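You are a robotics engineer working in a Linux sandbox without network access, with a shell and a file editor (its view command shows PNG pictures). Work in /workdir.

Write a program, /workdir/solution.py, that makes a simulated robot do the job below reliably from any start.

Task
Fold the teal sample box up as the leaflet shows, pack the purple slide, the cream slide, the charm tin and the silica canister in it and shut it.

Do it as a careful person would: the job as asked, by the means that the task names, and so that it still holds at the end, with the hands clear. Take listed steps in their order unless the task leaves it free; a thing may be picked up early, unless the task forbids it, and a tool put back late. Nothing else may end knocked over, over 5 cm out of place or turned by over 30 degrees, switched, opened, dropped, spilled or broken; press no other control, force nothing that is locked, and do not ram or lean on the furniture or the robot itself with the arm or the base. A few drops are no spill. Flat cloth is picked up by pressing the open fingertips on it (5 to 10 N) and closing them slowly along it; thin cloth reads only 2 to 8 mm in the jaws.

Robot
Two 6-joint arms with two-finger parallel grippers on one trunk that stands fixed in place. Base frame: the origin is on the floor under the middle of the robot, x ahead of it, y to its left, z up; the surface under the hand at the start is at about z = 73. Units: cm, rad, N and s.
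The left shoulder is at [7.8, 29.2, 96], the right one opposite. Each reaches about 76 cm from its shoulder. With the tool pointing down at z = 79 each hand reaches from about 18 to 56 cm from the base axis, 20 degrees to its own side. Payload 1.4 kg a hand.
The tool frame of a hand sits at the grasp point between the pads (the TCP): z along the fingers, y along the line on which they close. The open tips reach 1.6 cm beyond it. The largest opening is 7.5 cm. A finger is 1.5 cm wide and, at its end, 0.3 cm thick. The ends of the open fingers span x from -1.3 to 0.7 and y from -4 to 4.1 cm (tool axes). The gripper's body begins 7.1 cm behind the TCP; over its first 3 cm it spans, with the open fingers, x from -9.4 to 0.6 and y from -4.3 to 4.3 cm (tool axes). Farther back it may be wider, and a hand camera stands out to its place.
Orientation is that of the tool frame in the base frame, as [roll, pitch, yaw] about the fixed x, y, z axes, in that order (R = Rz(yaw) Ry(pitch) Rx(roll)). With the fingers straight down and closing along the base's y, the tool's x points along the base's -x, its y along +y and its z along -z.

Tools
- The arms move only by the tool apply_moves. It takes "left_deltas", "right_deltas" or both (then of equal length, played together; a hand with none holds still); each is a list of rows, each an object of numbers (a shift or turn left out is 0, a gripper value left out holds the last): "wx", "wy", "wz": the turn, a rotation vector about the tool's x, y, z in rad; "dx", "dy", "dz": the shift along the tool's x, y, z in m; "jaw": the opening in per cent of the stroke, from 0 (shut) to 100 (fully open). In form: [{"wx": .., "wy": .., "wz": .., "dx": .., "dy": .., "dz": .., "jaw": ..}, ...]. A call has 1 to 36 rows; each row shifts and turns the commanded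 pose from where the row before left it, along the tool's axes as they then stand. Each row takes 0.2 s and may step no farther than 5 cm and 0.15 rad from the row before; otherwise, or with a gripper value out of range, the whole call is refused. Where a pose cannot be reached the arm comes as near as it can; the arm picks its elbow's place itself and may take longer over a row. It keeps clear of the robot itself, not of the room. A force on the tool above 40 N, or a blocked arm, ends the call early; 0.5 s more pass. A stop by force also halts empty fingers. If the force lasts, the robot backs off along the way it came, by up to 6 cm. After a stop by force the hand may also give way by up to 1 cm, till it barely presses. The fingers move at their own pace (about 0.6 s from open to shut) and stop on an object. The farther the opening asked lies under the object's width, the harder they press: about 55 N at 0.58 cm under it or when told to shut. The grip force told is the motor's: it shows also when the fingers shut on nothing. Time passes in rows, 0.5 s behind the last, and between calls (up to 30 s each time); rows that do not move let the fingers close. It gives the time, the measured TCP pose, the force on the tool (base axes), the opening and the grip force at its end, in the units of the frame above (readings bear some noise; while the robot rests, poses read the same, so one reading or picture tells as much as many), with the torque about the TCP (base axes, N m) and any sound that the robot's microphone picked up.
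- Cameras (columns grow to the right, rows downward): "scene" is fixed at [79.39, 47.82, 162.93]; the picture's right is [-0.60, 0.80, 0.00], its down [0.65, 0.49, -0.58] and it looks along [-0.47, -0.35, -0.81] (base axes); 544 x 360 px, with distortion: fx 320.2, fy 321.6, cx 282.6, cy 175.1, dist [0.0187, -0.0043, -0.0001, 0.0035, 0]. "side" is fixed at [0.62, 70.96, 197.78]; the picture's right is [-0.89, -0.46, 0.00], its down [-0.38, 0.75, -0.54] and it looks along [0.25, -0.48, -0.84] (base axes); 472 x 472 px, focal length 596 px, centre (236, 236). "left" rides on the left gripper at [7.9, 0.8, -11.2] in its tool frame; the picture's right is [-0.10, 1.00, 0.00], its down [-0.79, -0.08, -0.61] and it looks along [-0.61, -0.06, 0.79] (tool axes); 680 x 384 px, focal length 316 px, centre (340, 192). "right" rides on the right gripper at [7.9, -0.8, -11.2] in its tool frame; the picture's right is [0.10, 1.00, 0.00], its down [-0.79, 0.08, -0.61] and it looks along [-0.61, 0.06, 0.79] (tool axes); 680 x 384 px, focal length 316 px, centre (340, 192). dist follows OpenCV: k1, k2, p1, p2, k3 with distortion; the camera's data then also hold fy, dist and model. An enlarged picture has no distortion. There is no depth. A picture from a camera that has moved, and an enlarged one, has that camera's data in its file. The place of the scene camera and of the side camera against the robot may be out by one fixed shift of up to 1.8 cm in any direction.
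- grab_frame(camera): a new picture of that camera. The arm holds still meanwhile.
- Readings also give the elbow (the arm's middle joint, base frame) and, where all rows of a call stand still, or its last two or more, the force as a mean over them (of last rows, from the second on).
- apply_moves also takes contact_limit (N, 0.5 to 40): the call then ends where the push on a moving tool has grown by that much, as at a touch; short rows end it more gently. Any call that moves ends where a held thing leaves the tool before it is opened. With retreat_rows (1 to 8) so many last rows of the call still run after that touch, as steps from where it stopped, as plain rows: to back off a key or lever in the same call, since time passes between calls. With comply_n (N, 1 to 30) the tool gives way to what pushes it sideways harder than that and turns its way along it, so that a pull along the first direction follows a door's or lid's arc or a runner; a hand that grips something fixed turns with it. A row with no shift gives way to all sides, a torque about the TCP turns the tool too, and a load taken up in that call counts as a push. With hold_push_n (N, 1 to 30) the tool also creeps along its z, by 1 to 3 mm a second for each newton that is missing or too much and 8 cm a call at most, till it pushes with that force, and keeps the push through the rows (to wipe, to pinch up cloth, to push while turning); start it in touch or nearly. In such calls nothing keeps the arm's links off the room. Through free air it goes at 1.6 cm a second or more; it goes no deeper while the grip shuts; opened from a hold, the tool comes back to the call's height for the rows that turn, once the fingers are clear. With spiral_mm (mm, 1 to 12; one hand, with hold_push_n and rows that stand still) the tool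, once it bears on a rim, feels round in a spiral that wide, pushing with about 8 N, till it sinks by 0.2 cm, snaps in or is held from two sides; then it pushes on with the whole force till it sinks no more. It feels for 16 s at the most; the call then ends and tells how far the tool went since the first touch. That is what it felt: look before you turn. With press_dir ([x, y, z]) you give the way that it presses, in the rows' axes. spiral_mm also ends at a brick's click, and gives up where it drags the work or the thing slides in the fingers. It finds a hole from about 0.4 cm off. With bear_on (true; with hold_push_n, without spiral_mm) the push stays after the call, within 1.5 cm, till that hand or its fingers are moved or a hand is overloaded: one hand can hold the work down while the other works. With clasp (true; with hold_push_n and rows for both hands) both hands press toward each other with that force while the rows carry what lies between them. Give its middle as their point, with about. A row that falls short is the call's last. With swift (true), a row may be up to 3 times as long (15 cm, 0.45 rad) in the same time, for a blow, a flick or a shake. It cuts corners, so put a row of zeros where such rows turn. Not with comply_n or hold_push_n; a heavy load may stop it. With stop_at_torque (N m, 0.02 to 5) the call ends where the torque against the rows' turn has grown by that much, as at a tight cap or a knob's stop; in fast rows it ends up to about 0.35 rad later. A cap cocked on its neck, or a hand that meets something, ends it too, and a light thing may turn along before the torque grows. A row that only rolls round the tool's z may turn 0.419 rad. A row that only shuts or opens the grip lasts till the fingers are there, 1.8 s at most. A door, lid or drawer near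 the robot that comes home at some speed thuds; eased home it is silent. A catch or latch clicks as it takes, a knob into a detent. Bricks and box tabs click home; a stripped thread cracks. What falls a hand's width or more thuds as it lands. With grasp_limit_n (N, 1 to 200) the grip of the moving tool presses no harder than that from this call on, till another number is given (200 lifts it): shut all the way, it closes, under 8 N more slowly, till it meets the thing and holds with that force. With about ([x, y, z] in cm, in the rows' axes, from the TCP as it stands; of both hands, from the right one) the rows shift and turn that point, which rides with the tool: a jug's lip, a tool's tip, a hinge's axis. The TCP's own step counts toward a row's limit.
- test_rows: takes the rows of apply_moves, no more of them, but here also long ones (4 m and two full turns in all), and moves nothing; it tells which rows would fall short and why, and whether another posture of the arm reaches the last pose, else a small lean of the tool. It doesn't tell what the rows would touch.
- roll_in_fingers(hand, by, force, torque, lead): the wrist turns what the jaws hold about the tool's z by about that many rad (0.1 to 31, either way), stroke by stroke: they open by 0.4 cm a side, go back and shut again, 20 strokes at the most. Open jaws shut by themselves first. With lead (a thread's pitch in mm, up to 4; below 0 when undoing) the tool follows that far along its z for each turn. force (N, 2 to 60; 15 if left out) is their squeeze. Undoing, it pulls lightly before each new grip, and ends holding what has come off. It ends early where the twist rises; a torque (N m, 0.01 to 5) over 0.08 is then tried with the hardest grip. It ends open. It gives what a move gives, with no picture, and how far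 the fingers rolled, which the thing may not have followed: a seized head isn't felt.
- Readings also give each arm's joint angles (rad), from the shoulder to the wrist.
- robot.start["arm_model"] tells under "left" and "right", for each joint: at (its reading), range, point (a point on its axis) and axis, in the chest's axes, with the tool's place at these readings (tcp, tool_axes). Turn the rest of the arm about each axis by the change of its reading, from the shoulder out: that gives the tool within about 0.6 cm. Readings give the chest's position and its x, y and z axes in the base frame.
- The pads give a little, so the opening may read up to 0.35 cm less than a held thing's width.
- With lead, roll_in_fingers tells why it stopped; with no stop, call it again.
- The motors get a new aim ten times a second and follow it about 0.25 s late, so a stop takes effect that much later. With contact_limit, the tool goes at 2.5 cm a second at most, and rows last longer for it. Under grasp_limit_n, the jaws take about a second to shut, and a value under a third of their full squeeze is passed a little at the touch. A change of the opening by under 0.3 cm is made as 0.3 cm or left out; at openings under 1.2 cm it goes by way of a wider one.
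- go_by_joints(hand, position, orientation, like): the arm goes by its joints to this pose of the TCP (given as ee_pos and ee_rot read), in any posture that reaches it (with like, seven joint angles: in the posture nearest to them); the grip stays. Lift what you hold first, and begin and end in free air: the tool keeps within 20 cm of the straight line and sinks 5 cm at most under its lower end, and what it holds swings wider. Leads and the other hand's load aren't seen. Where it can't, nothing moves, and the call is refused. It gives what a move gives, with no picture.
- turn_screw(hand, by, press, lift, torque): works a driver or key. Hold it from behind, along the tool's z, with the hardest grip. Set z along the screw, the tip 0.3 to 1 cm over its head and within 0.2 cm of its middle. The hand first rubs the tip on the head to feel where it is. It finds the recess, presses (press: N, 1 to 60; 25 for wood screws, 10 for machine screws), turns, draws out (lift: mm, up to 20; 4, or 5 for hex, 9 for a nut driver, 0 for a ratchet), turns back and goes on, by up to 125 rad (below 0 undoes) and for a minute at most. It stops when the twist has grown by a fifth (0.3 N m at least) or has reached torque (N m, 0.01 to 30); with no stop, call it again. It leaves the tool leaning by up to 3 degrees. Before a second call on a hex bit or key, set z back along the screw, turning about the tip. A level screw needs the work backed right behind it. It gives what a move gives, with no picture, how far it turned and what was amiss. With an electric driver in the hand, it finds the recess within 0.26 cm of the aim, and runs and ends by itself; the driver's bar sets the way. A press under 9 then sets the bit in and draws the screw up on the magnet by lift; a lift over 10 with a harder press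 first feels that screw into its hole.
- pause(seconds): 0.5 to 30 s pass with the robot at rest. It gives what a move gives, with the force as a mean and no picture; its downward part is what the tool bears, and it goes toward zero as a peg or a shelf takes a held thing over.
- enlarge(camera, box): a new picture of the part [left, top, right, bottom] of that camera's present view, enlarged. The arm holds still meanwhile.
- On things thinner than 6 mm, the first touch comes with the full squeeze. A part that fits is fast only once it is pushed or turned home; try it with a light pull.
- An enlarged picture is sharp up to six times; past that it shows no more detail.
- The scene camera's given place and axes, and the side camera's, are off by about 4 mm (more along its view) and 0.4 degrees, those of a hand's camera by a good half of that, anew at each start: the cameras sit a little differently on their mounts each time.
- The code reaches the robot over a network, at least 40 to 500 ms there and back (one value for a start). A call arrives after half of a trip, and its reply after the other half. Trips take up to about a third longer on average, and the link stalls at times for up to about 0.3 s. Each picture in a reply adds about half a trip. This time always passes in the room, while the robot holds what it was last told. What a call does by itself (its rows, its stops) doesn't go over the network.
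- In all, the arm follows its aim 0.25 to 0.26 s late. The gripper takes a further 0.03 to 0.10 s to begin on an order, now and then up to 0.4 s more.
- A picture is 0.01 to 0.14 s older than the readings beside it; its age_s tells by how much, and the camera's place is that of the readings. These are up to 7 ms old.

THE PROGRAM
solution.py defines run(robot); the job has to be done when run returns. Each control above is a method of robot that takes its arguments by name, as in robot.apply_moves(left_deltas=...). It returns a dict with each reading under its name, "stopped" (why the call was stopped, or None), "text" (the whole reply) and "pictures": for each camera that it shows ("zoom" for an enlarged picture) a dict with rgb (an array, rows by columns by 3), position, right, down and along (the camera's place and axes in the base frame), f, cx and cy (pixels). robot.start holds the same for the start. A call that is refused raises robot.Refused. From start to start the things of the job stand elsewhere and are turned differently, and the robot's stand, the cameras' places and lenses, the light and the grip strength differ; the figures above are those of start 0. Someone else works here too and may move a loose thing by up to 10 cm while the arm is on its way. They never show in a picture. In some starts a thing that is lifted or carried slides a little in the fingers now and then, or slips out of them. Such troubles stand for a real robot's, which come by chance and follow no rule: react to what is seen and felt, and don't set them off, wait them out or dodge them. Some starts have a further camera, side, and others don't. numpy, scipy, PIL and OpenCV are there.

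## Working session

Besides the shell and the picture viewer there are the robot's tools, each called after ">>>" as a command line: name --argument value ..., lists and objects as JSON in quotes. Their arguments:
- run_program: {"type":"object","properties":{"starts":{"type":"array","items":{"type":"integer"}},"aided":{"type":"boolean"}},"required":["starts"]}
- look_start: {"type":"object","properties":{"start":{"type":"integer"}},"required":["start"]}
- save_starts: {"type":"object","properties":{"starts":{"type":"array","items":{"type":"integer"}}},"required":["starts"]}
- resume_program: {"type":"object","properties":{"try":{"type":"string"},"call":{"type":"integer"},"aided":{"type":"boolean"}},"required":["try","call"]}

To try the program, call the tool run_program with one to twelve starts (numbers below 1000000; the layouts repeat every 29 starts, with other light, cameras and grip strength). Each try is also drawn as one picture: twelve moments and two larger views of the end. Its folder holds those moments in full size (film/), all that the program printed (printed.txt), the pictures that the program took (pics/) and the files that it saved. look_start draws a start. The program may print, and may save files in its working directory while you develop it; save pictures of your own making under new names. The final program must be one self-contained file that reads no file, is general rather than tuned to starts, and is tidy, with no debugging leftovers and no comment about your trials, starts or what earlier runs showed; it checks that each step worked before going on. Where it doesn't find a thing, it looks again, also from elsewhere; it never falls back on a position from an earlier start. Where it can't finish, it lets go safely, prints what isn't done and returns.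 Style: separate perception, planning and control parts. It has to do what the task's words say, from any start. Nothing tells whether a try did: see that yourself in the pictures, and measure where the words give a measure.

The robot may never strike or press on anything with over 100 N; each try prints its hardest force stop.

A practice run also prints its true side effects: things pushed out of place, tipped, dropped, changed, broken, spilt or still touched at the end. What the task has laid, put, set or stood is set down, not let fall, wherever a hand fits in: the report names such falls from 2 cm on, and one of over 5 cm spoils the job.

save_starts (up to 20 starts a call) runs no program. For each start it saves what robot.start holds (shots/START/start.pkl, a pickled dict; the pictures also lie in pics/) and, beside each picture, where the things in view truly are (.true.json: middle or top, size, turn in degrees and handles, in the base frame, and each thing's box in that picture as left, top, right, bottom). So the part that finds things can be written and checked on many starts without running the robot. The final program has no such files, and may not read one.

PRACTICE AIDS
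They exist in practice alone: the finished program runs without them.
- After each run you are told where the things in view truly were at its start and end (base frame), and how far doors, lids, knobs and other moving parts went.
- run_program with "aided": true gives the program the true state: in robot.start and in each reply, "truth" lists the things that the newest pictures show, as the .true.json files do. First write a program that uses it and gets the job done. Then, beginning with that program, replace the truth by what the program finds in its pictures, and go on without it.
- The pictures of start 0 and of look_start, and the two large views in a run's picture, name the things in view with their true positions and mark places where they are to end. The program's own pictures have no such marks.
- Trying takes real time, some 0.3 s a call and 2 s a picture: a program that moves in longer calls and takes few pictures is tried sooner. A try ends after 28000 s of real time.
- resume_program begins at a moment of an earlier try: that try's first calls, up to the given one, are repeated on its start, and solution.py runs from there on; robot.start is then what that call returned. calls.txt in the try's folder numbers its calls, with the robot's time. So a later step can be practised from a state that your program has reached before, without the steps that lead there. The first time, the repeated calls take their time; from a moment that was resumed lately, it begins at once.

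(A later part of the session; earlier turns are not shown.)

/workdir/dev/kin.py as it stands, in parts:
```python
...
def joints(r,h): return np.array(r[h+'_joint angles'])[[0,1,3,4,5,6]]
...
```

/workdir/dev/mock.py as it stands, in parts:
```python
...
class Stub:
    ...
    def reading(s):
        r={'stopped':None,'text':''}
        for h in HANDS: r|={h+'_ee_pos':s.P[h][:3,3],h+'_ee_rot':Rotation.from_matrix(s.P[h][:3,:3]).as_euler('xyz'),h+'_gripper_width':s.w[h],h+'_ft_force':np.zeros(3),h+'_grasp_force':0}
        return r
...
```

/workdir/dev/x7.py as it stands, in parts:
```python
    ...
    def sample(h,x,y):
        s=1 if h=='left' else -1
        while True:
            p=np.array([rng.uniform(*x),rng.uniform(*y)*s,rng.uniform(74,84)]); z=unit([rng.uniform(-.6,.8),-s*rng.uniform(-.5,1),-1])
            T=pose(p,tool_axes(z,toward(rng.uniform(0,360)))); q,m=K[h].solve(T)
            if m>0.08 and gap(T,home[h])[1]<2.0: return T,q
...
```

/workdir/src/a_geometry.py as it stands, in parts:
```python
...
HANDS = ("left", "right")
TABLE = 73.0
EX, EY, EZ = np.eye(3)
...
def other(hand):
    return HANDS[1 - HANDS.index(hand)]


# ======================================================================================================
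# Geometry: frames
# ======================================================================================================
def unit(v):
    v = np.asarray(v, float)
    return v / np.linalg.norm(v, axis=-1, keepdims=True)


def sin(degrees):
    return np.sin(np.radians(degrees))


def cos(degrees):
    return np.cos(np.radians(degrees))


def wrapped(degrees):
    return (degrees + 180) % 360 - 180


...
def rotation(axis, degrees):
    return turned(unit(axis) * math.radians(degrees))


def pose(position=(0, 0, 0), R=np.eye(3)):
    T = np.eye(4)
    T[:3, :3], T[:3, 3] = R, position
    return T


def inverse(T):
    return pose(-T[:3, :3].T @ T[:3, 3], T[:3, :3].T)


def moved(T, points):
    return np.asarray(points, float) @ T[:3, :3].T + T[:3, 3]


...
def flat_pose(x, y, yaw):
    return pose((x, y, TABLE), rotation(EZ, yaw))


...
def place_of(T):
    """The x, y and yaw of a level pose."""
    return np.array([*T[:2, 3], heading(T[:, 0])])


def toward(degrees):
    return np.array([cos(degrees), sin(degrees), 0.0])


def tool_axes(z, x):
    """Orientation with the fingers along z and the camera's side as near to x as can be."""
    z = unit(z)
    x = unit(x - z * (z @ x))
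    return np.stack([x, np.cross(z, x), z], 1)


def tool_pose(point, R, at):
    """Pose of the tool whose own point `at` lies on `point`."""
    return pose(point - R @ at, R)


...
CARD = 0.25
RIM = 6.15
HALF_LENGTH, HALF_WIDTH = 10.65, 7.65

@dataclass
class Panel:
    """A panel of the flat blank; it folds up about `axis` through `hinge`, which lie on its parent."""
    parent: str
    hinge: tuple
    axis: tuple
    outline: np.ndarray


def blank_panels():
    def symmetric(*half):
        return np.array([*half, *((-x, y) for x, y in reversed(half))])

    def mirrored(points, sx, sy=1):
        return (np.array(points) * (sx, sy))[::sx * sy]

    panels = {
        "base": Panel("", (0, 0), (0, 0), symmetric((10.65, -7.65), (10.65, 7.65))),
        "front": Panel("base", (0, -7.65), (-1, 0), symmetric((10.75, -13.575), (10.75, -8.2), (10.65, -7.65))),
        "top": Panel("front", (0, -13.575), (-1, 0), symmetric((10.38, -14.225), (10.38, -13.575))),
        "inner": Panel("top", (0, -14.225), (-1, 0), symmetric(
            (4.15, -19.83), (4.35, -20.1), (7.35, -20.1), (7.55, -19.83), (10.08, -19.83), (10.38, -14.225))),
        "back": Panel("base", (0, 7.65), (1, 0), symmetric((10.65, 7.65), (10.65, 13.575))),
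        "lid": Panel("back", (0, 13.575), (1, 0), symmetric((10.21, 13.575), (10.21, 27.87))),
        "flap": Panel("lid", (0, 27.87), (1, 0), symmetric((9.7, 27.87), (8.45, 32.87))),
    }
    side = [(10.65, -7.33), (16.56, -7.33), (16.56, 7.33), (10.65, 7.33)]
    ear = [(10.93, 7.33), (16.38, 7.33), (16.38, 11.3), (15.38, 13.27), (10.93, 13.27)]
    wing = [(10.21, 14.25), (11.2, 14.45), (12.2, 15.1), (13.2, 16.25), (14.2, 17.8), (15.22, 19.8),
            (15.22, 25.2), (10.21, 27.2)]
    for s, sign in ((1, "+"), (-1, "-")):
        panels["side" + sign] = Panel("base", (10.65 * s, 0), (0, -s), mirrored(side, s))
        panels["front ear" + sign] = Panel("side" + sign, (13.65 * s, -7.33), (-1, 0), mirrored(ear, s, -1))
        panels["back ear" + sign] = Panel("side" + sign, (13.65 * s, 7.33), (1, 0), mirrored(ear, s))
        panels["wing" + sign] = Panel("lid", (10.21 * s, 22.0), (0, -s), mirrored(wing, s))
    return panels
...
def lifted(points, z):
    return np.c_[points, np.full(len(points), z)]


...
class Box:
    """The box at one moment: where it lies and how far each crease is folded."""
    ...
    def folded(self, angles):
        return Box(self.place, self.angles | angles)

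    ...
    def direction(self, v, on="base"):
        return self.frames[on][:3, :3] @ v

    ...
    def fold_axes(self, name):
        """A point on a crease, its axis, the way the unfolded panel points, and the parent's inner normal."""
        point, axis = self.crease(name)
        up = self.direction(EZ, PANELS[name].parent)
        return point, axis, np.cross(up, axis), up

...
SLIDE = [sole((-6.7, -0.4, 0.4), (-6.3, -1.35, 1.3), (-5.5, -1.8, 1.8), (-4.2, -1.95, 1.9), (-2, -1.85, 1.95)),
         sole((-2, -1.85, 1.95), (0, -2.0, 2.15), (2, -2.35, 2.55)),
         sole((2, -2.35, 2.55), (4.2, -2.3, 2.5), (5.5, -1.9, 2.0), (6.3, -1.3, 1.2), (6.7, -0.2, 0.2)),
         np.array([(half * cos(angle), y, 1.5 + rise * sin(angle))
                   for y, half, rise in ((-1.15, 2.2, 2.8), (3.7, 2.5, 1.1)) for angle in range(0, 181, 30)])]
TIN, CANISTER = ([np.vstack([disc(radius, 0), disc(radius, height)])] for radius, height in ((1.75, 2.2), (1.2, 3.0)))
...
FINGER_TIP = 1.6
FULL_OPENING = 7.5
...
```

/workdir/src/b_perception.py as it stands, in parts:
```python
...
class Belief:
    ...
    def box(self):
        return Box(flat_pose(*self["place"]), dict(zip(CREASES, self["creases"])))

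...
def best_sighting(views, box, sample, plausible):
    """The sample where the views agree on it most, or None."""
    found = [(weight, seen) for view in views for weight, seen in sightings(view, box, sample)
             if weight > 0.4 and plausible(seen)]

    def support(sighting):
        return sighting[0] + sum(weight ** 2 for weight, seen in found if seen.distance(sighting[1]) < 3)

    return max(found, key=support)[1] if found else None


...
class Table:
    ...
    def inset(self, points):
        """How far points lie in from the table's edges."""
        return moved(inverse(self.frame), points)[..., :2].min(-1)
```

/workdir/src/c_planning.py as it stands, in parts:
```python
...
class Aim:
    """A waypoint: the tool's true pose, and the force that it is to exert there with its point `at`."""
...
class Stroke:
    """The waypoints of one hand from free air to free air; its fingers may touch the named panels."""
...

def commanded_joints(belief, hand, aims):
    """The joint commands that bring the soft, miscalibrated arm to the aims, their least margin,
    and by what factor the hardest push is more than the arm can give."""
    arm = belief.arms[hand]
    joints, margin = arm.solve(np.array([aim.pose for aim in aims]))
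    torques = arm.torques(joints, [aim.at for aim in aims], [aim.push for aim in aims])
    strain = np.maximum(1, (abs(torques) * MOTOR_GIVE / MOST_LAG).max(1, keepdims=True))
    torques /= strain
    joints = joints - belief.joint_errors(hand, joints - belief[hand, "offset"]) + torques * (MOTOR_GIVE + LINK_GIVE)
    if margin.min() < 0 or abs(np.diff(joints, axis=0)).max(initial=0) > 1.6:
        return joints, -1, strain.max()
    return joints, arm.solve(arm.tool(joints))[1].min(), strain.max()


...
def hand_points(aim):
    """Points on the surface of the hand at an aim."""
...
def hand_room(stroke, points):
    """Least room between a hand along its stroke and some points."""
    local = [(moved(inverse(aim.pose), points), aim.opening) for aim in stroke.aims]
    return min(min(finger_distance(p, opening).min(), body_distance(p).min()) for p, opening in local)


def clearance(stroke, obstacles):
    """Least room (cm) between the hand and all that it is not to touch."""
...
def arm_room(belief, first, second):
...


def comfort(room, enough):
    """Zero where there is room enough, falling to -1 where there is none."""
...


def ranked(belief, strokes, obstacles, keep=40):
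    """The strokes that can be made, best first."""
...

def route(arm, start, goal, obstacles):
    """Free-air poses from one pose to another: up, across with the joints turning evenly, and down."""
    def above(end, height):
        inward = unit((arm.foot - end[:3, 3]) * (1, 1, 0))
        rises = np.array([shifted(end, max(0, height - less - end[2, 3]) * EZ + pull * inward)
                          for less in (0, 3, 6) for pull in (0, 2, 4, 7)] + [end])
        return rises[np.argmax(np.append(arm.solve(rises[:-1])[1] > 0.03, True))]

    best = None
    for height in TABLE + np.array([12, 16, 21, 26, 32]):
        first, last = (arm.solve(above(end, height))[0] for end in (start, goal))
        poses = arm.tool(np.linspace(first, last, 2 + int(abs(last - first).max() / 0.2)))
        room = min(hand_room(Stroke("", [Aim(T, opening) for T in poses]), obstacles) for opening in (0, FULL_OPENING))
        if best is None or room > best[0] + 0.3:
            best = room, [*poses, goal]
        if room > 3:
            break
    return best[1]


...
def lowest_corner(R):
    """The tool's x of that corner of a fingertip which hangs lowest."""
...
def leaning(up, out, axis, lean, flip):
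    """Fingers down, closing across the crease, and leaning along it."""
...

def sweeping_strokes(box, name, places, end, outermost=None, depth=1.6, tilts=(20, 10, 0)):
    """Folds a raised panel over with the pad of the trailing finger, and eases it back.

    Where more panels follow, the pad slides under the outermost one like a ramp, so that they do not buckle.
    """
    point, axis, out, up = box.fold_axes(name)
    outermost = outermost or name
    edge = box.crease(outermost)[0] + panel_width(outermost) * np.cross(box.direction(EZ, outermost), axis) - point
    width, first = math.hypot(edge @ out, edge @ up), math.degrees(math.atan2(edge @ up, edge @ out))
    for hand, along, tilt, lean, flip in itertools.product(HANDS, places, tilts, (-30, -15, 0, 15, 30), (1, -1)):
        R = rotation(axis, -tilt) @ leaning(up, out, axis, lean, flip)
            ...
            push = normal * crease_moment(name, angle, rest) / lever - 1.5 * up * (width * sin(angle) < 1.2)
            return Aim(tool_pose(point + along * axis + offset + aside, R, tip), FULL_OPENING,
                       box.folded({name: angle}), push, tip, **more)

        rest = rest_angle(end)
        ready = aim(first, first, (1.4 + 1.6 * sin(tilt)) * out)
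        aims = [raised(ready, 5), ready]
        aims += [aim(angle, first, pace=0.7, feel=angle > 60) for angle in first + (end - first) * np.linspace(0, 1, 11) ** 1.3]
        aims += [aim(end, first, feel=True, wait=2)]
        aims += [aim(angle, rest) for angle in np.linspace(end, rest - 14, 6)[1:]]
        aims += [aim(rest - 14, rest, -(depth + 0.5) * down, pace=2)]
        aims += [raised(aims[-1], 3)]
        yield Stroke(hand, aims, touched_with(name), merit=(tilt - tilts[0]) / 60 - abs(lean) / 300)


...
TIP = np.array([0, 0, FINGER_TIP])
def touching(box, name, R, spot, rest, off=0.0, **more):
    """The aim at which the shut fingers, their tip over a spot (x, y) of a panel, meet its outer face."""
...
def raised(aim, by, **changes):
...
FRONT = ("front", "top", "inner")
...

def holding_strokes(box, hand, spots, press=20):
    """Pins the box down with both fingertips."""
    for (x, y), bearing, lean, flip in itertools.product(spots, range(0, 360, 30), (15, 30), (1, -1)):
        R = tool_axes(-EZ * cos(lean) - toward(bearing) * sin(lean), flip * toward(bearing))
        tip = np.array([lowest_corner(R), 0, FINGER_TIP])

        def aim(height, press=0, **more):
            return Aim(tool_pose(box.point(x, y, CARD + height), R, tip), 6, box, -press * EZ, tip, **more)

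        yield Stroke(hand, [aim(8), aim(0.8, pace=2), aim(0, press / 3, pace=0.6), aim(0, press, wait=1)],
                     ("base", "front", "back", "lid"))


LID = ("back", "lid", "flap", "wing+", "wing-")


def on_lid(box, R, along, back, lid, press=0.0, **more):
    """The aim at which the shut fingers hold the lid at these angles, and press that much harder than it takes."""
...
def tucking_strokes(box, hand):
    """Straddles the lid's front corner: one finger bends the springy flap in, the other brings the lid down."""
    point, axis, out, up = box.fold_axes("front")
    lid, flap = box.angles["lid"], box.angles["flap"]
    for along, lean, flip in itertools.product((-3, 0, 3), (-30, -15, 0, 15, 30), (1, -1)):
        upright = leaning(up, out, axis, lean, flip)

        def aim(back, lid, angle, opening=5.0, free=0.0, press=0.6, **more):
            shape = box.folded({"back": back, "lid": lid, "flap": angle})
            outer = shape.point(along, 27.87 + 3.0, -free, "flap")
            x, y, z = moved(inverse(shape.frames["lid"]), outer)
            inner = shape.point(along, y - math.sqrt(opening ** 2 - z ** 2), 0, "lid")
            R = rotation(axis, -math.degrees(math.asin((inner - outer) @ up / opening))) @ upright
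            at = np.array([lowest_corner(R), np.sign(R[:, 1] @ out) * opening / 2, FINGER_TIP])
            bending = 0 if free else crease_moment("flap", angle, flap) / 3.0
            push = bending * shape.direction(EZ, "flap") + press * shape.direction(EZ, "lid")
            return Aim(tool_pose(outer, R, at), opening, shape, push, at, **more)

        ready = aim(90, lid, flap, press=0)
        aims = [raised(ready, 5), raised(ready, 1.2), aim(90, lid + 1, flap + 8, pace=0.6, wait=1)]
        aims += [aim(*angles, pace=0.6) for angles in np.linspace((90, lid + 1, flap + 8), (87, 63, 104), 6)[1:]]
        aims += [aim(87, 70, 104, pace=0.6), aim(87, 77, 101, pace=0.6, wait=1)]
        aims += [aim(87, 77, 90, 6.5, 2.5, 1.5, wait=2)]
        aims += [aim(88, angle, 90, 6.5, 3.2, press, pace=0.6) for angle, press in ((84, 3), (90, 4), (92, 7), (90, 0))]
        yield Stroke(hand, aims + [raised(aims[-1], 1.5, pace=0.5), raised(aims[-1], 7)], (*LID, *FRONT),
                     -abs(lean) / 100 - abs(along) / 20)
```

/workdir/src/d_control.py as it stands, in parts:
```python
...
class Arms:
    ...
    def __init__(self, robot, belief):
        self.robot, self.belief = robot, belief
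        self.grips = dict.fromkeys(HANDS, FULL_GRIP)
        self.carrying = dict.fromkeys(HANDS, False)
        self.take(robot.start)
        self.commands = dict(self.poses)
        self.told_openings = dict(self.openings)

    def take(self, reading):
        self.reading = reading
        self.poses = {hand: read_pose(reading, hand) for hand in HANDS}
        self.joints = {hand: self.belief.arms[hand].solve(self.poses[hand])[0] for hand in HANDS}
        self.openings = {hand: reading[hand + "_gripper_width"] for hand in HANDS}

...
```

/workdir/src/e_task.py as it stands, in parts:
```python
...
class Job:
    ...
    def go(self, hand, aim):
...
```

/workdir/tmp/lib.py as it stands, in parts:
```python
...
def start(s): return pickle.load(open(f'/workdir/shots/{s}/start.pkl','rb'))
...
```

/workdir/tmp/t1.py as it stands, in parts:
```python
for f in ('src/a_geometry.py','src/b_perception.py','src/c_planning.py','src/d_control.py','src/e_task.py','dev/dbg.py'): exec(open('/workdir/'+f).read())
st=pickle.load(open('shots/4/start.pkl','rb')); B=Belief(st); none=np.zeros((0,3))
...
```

View /workdir/tmp/a.png

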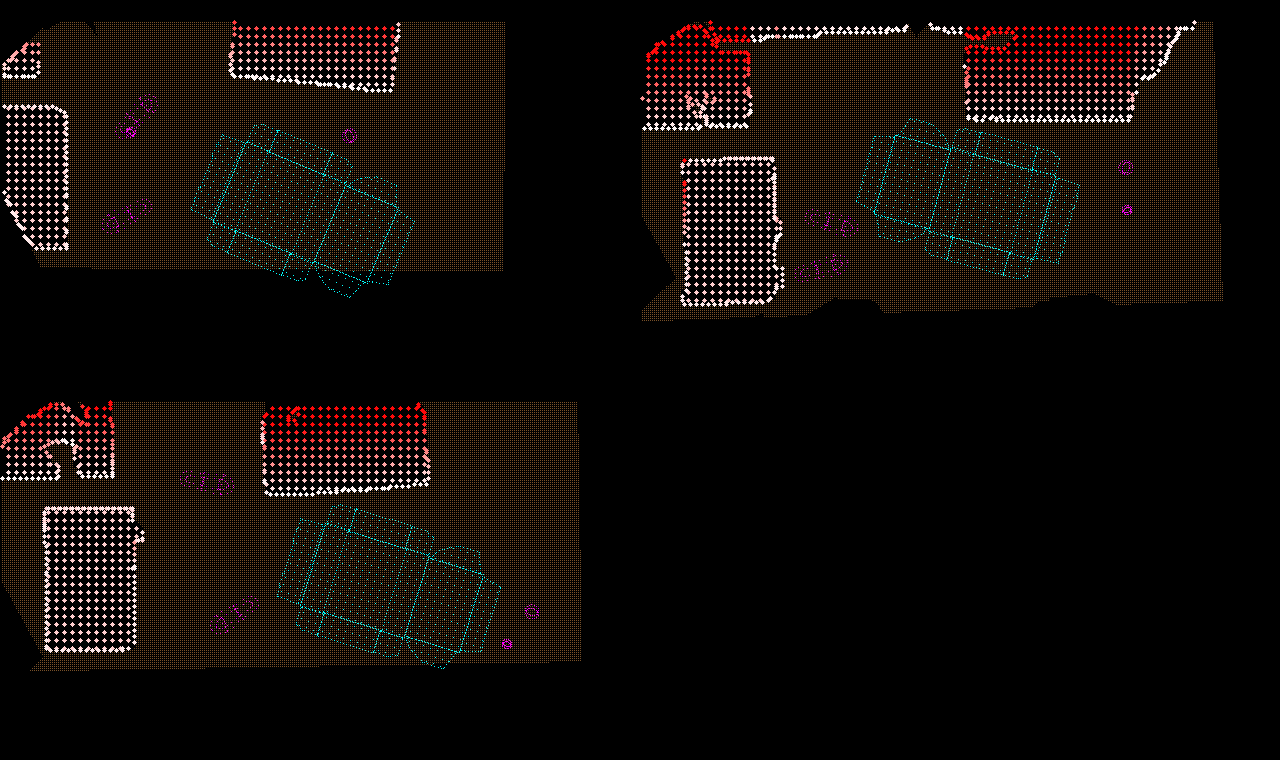

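```bash
cd /workdir && cp -r src dev/src_ctx8 && python3 - <<'EOF'
p='src/a_geometry.py'; s=open(p).read()
old=s[s.index('@dataclass\nclass Sample'):s.index('# ======================================================================================================\n# Geometry: the arms')]
new='''@dataclass
class Sample:
    name: str
    parts: list
    radius: float  # round its spine
    slot: tuple  # its place in the box: toward the robot, and toward the lid
    place: np.ndarray = None  # x, y, yaw

    @property
    def is_slide(self):
        return self.parts is SLIDE

    def at(self, place):
        return replace(self, place=np.array(place, float))

    def spine(self):
        return moved(flat_pose(*self.place), np.outer(np.linspace(-4.3, 4.3, 5) * self.is_slide, EY))

    def room(self, points):
        """Its least distance from points, seen from above."""
        return np.linalg.norm(self.spine()[:, None, :2] - points[:, :2], axis=-1).min(initial=99) - self.radius

    def distance(self, sample):
        return np.linalg.norm(self.place[:2] - sample.place[:2])

    def cloud(self):
        points = np.vstack(self.parts)
        return moved(flat_pose(*self.place), np.vstack([points, points * (0.5, 0.8, 1)]))


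SAMPLES = [Sample("purple slide", SLIDE, 2.4, (-2.3, -2.1)), Sample("cream slide", SLIDE, 2.4, (-2.3, 4.0)),
           Sample("charm tin", TIN, 1.75, (7.3, -2.0)), Sample("silica canister", CANISTER, 1.2, (7.5, 3.0))]


'''
s=s.replace(old,new); open(p,'w').write(s)

p='src/b_perception.py'; s=open(p).read()
s=s.replace("if weight > 0.4 and plausible(seen)]","if weight > 0.55 and plausible(seen)]")
open(p,'w').write(s)

p='src/c_planning.py'; s=open(p).read()
s=s.replace('''def route(arm, start, goal, obstacles):''','''def route(arm, start, goal, obstacles, enough):''').replace("        if room > 3:\n            break","        if room > enough:\n            break")
s=s.replace('''def sweeping_strokes(box, name, places, end, outermost=None, depth=1.6, tilts=(20, 10, 0)):
    """Folds a raised panel over with the pad of the trailing finger, and eases it back.
''','''def sweeping_strokes(box, name, places, end, depth, presses=(), outermost=None, tilts=(20, 10, 0)):
    """Folds a raised panel over with the pad of the trailing finger, presses it down if told, and eases it back.
''')
s=s.replace('''        aims += [aim(end, first, feel=True, wait=2)]
        aims += [aim(angle, rest) for angle in np.linspace(end, rest - 14, 6)[1:]]
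''','''        aims += [aim(end, first, feel=True, wait=2)]
        way = unit(0.4 * unit(aims[-1].push) + 0.6 * R[:, 2] - 0.3 * EZ)
        aims += [replace(aims[-1], push=press * way, feel=False, wait=3) for press in presses]
        aims += [aim(angle, rest, pace=0.5 if presses else 1) for angle in np.linspace(end, rest - 14, 6)[1:]]
''')
s=s.replace('''def holding_strokes(box, hand, spots, press=20):''','''def seating_strokes(box, along):
    """Pinches the rolled front wall and wipes it down till its tabs click into the floor."""
    point, axis, out, up = box.fold_axes("front")
    for hand, lean, flip in itertools.product(HANDS, (-15, 0, 15), (1, -1)):
        R = leaning(up, out, axis, lean, flip)

        def aim(height, opening, press=0, **more):
            return Aim(tool_pose(box.point(along, -7.3, height), R, TIP), opening, box, -press * EZ, TIP, **more)

        aims = [aim(11, 3.2), aim(2.5, 3.2, wait=1), aim(2.5, 0, wait=8, grip=18)]
        aims += [aim(2.3, 0, press, wait=2, grip=18, pace=0.6) for press in (8, 16, 20, 24, 28)]
        aims += [aim(2, 0, wait=2, grip=18), aim(2, 2.8, wait=3), aim(11, 2.8)]
        yield Stroke(hand, aims, (*FRONT, "base"), merit=-abs(lean) / 40)


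def pressing_strokes(box, y, first, press, touches):
    """Presses what stands `first` high at this y down to the rim."""
    for hand, bearing, lean, flip in itertools.product(HANDS, (90, 270), (0, 15), (1, -1)):
        across = box.direction(toward(bearing))
        R, tip = tool_axes(across * sin(lean) - EZ * cos(lean), flip * across), TIP - 0.45 * EX

        def aim(height, press=0, **more):
            return Aim(tool_pose(box.point(0, y, height), R, tip), 2, box, -press * EZ, tip, **more)

        aims = [aim(first + 5), aim(first + 0.8), aim(RIM + 0.1, press / 3, pace=0.5, wait=1),
                aim(RIM, press, pace=0.5, wait=3), aim(RIM + 0.4, pace=0.5, wait=1), aim(first + 2, pace=0.5), aim(first + 5)]
        yield Stroke(hand, aims, touches, merit=-lean / 60)


def holding_strokes(box, hand, spots, press=20):''')
s=s.replace('''LID = ("back", "lid", "flap", "wing+", "wing-")
''','''def dragging_strokes(box, hand, spots, goal):
    """One hand's part in sliding the box to a goal: a fingertip presses on it and pulls along."""
    course = [box.at(place) for place in places_between(place_of(box.place), goal)]
    for (x, y), bearing, lean, flip in itertools.product(spots, range(0, 360, 30), (10, 25), (1, -1)):
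        R = tool_axes(-EZ * cos(lean) - toward(bearing) * sin(lean), flip * toward(bearing))
        tip, track = np.array([lowest_corner(R), 0, FINGER_TIP]), [shape.point(x, y, CARD) for shape in course]
        way = track[-1] - track[0]
        pull = 0.55 * way / max(np.linalg.norm(way), 1)

        def aim(i, height=0.0, push=np.zeros(3), **more):
            return Aim(tool_pose(track[i] + height * EZ, R, tip), 0, course[i], push, tip, **more)

        aims = [aim(0, 7), aim(0, 0.8, pace=2), aim(0, 0, -4 * EZ, pace=0.6), aim(0, 0, -10 * EZ, wait=1)]
        aims += [aim(i, 0, 10 * (pull - EZ)) for i in range(1, len(course))]
        aims += [aim(-1, 0, -10 * EZ, wait=2), aim(-1, 0, -3 * EZ, wait=1), aim(-1, 1.5), aim(-1, 7, pace=2)]
        yield Stroke(hand, aims, ("base", *FRONT, "back", "lid"), merit=-abs(x) / 30)


def places_between(start, goal):
    return np.linspace(start, [*goal[:2], start[2] + wrapped(goal[2] - start[2])], 5)


LID = ("back", "lid", "flap", "wing+", "wing-")
''')
old=s[s.index('        ready = aim(90, lid, flap, press=0)'):]
new='''        ready = aim(90, lid, flap, press=0)
        aims = [raised(ready, 5), raised(ready, 1.2), aim(90, lid + 1, flap + 8, pace=0.6, wait=1)]
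        aims += [aim(*angles, pace=0.6) for angles in np.linspace((90, lid + 1, flap + 8), (87, 63, 104), 6)[1:]]
        aims += [aim(87, 70, 104, pace=0.6), aim(87, 77, 101, pace=0.6, wait=1)]
        aims += [aim(87, 77, 90, 6.5, 2.5, 1.5, wait=2), aim(88, 84, 90, 6.5, 3.2, 3, pace=0.6, wait=1)]
        yield Stroke(hand, aims + [raised(aims[-1], 1.5, pace=0.5), raised(aims[-1], 7)], (*LID, *FRONT),
                     -abs(lean) / 100 - abs(along) / 20)


def backing_aims(box, pushing, tucking):
    """For the hand that has pushed the lid: aims to go behind the back wall, and to back it against a tuck."""
    R, along = pushing.pose[:3, :3], moved(inverse(box.place), pushing.pose[:3, 3])[0]

    def behind(force, **more):
        aim = touching(box.folded({"back": 89}), "back", R, (along, HALF_WIDTH + 4.9), 80, 0 if force > 0 else 1.5, **more)
        return replace(aim, push=max(force, 0) * box.direction(-EY))

    off = replace(on_lid(box, R, along, 90, 54, off=2), push=np.zeros(3))
    return ([off, raised(behind(0), 3), behind(0), behind(0.5, pace=0.6, wait=1)],
            [behind(max(0.1, aim.push @ box.direction(EY)) * (aim.opening < 6)) for aim in tucking])


# ======================================================================================================
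# Planning: where the box and the samples go, and how a sample is carried
# ======================================================================================================

SAMPLE_GRIP = 20


def station(box, table, near_edge=False):
    """Where both hands can work on the box: square to the robot, its lid to one side.

    With `near_edge`, the crease that lies toward the robot has to have the table under it.
    """
    yaw = 180 * round(place_of(box.place)[2] / 180)
    y = -7 * cos(yaw)
    edge = 41 - table.inset(np.array([41, y, TABLE]))
    behind = table.obstacles[abs(table.obstacles[:, 1] - y) < 25, 0]
    farthest = behind[behind > edge + 30].min(initial=99) - 19.5
    return np.array([max(min(41, farthest), min(edge + 12.5, 99 if near_edge else 42)), y, yaw])


def work_room(sample, box, stations):
    """How far a sample lies beyond what the blank sweeps on its way, and beyond what the hands need round it."""
    flat = Box(box.place)
    swept = [flat.at(place).cloud()[::4] for place in places_between(place_of(box.place), stations[0])]
    before = lifted(list(itertools.product((-3, 0, 3), (-22, -25, -28))), 0)
    worked = [np.vstack([flat.at(place).cloud()[::4], moved(flat_pose(*place), before)]) for place in stations]
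    return min(sample.room(np.vstack(swept)) - 1.5, sample.room(np.vstack(worked)) - 4.5)


def resting_places(belief, sample, table, others, room):
    """Free places on the table at which a sample is easy to take up again, and their merits."""
    spots = table.free[(table.free[:, :2] % 3 == 0).all(1) & (table.free[:, 0] > 26)]
    reach = np.min([np.linalg.norm(spots[:, :2] - arm.foot[:2], axis=1) for arm in belief.arms.values()], 0)
    travel = np.linalg.norm(spots[:, :2] - sample.place[:2], axis=1)
    places = []
    for spot, merit in zip(spots[reach < 58], (-np.maximum(reach - 45, 0) / 12 - travel / 60)[reach < 58]):
        for yaw in range(0, 360, 30 if sample.is_slide else 360):
            there = sample.at((*spot[:2], yaw))
            apart = min(there.room(others) - 2.5, table.inset(there.spine()).min() - sample.radius - 2.5)
            if apart > 0:
                places.append((merit + comfort(apart, 3) / 2 + 2 * comfort(room(there), 2), there.place))
    return sorted(places, key=lambda item: -item[0])[:60]


def slot_places(box, sample):
    near = -np.sign(box.direction(EX)[0])
    spot = box.point(near * sample.slot[0], sample.slot[1])
    return [(0.0, np.array([*spot[:2], place_of(box.place)[2] + yaw])) for yaw in ((90, 270) if sample.is_slide else (0,))]


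def holds(sample):
    """Where to take a sample: the lowest point of the fingertips, the line that they close on, and a merit."""
    if sample.is_slide:
        return [((0, -1.2, 0.1), 0, 0), ((0, -4.2, 0.1), 0, -1), ((0, 4.2, 0.1), 0, -1),
                ((1.5, 1.3, 1.8), 90, -2), ((-1.5, 1.3, 1.8), 90, -2)]
    return [((0, 0, height), bearing, -height / 2) for bearing in range(0, 180, 15) for height in (0.1, 1.0)]


def grasping_strokes(box, sample):
    frame = flat_pose(*sample.place)
    tilts = (0, 10, -10, 20, -20, 30, -30, 38, -38, 44, -44, 50, -50)
    for hand, (spot, bearing, merit), tilt, flip in itertools.product(HANDS, holds(sample), tilts, (1, -1)):
        closing = frame[:3, :3] @ toward(bearing)
        R = rotation(closing, tilt) @ tool_axes(-EZ, flip * np.cross(closing, EZ))
        pad, corner = np.array([-0.45, 0, FINGER_TIP - 0.8]), np.array([lowest_corner(R), 0, FINGER_TIP])
        T = tool_pose(moved(frame, spot) + EZ * (R @ (pad - corner))[2], R, pad)
        down = Aim(T, FULL_OPENING - 0.3, box, -2 * EZ * (spot[2] < 0.5), corner, wait=1)
        shut = replace(down, opening=0, grip=SAMPLE_GRIP, wait=8)
        aims = [raised(down, 7), raised(down, 2), down, shut, raised(shut, 1.5, pace=0.5), raised(shut, 5, pace=1.5)]
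        yield Stroke(hand, aims, ("base",), merit - abs(tilt) / 40)


def setting_strokes(box, sample, grasp, places, width):
    """Sets down what a grasp holds, as it stood, and lets go."""
    held = grasp.aims[2]
    for (merit, place), turn in itertools.product(places, range(0, 360, 360 if sample.is_slide else 15)):
        T = flat_pose(*place + (0, 0, turn)) @ inverse(flat_pose(*sample.place)) @ held.pose
        down = Aim(T, width, box, -1.5 * EZ, held.at, pace=0.4, wait=2, grip=SAMPLE_GRIP)
        free = replace(down, opening=width + 1.1, push=held.push / 2, wait=4)
        aims = [raised(down, 9), raised(down, 1.2, pace=1.2), down, free, raised(free, 3, pace=0.6), raised(free, 9, pace=1.5)]
        yield Stroke(grasp.hand, aims, ("base",), merit)


def best_carriages(belief, box, sample, places, obstacles):
    """Pairs of a grasp and a setting down, best first."""
    pairs = []
    for grasp in ranked(belief, grasping_strokes(box, sample), obstacles, 16):
        settings = setting_strokes(box, sample, grasp, places, 2 * sample.radius - sample.is_slide * 0.8)
        pairs += [(grasp, setting) for setting in ranked(belief, settings, obstacles, 6)[:2]]
    return sorted(pairs, key=lambda pair: -pair[0].merit - pair[1].merit)
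'''
s=s.replace(old,new)
s=s.replace('''def commanded_joints(belief''','''def displaced(stroke, motion):
    """The same stroke on something that has moved."""
    return replace(stroke, aims=[replace(aim, pose=motion @ aim.pose, push=motion[:3, :3] @ aim.push) for aim in stroke.aims])


def commanded_joints(belief''')
s=s.replace('''def route(arm, start''','''def best_pairs(belief, strokes, holding, obstacles):
    """Pairs of a stroke and a hold of the other hand that leaves room for it, best first."""
    strokes, pairs = ranked(belief, strokes, obstacles, 20), []
    for hand in {stroke.hand for stroke in strokes}:
        holds = ranked(belief, holding(other(hand)), obstacles, 150)
        for stroke in (stroke for stroke in strokes if stroke.hand == hand and holds):
            swept = np.vstack([aim.box.cloud(without=holds[0].touches) for aim in stroke.aims[::3]])
            for hold in holds:
                room = arm_room(belief, stroke, replace(hold, joints=hold.joints[-1:]))
                if room > -1:
                    lever = np.linalg.norm(hold.aims[-1].pose[:2, 3] - stroke.aims[2].pose[:2, 3])
                    pairs.append((stroke.merit + hold.merit + comfort(room, 7) - lever / 100, stroke, hold, swept))
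    for _, stroke, hold, swept in sorted(pairs, key=lambda pair: -pair[0]):
        if clearance(replace(hold, aims=hold.aims[-1:]), swept) > 0.4 and hand_room(stroke, hand_points(hold.aims[-1])) > 2:
            yield stroke, hold


def route(arm, start''')
open(p,'w').write(s)

p='src/d_control.py'; s=open(p).read()
s=s.replace('''        self.carrying = dict.fromkeys(HANDS, False)
''','''        self.carrying = dict.fromkeys(HANDS, False)
        self.clicks = 0
''').replace('''        self.reading = reading
''','''        self.reading = reading
        self.clicks += str(reading.get("heard")).count("click")
''')
open(p,'w').write(s)
EOF
sed -n 1,60p tmp/r2.py | head -40; grep -n "heard" runs/053_start4/printed.txt runs/053_start4/log.txt | head -5; grep -n click runs/053_start4/printed.txt | head
```

```text
exec(open('/workdir/tmp/lib.py').read())
j=Job.__new__(Job); j.belief=b=Belief(start(4)); j.obstacles=np.zeros((0,3))
def best(strokes):
    r=ranked(b,strokes,j.obstacles,4)
    return f"{r[0].hand[0]}{r[0].merit:5.2f}" if r else '  --  '
S={'side+':88,'side-':88}; E={n:93 for n in CREASES if 'ear' in n}; F={'front':90,'top':84,'inner':96}; W={'wing+':94,'wing-':94,'flap':47}
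ops={'lift+':({},lambda x:lifting_strokes(x,'side+',(-3,0,3))),'lift-':({},lambda x:lifting_strokes(x,'side-',(-3,0,3))),
'swp+':({'side+':15},lambda x:sweeping_strokes(x,'side+',(-3,0,3),136)),'swp-':({'side-':15},lambda x:sweeping_strokes(x,'side-',(-3,0,3),136)),
**{short(n):(S,lambda x,n=n:ear_strokes(x,n,174)) for n in E},
'linner':(S|E,lambda x:lifting_strokes(x,'inner',(-1,0,1))),'spat':(S|E|{'inner':15},lambda x:sweeping_strokes(x,'front',(-1,0,1),92,'inner',4.2,(55,50,45))),
'roll':(S|E|{'front':45,'inner':12},lambda x:rolling_strokes(x,(-3,0,3))),
'lw+':(S|E|F,lambda x:lifting_strokes(x,'wing+',(-1.5,0,1.5))),'lw-':(S|E|F,lambda x:lifting_strokes(x,'wing-',(-1.5,0,1.5))),
'sw+':(S|E|F|{'wing+':15},lambda x:sweeping_strokes(x,'wing+',(-1.5,0,1.5),172,depth=1.4)),'sw-':(S|E|F|{'wing-':15},lambda x:sweeping_strokes(x,'wing-',(-1.5,0,1.5),172,depth=1.4)),
'lflap':(S|E|F|W|{'flap':0},lambda x:lifting_strokes(x,'flap',(-3,0,3))),'raise':(S|E|F|W,lambda x:raising_strokes(x)),'shut':(S|E|F|W|{'back':35},lambda x:shutting_strokes(x)),
'tuck':(S|E|F|W|{'back':90,'lid':54},lambda x:tucking_strokes(x,'left'))}
print('      ',*[f'{k:6s}' for k in ops])
for x in (38,42,46):
  for y in (-6,2,10):
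    print(f'{x} {y:3d}',*[best(f(Box(flat_pose(x,y,180),a))) for a,f in ops.values()],flush=True)
runs/053_start4/printed.txt:8:   call 296 None ['heard: click, click']
runs/053_start4/log.txt:16:296 apply_moves ['left_deltas'] None ['heard: click, click'] [41.1 5.6 -178.0] front=90 top=80 inner=100 s+=90 s-=90 fe+=90? fe-=90? be+=79 be-=75
8:   call 296 None ['heard: click, click']
9:wipe28 [89.8, 80.5, 99.9] 270.2 w 0.9 G 21.7 [0.2 -7.3 1.9] [0.1 -1.4 27.5] 0.1 click, click
```

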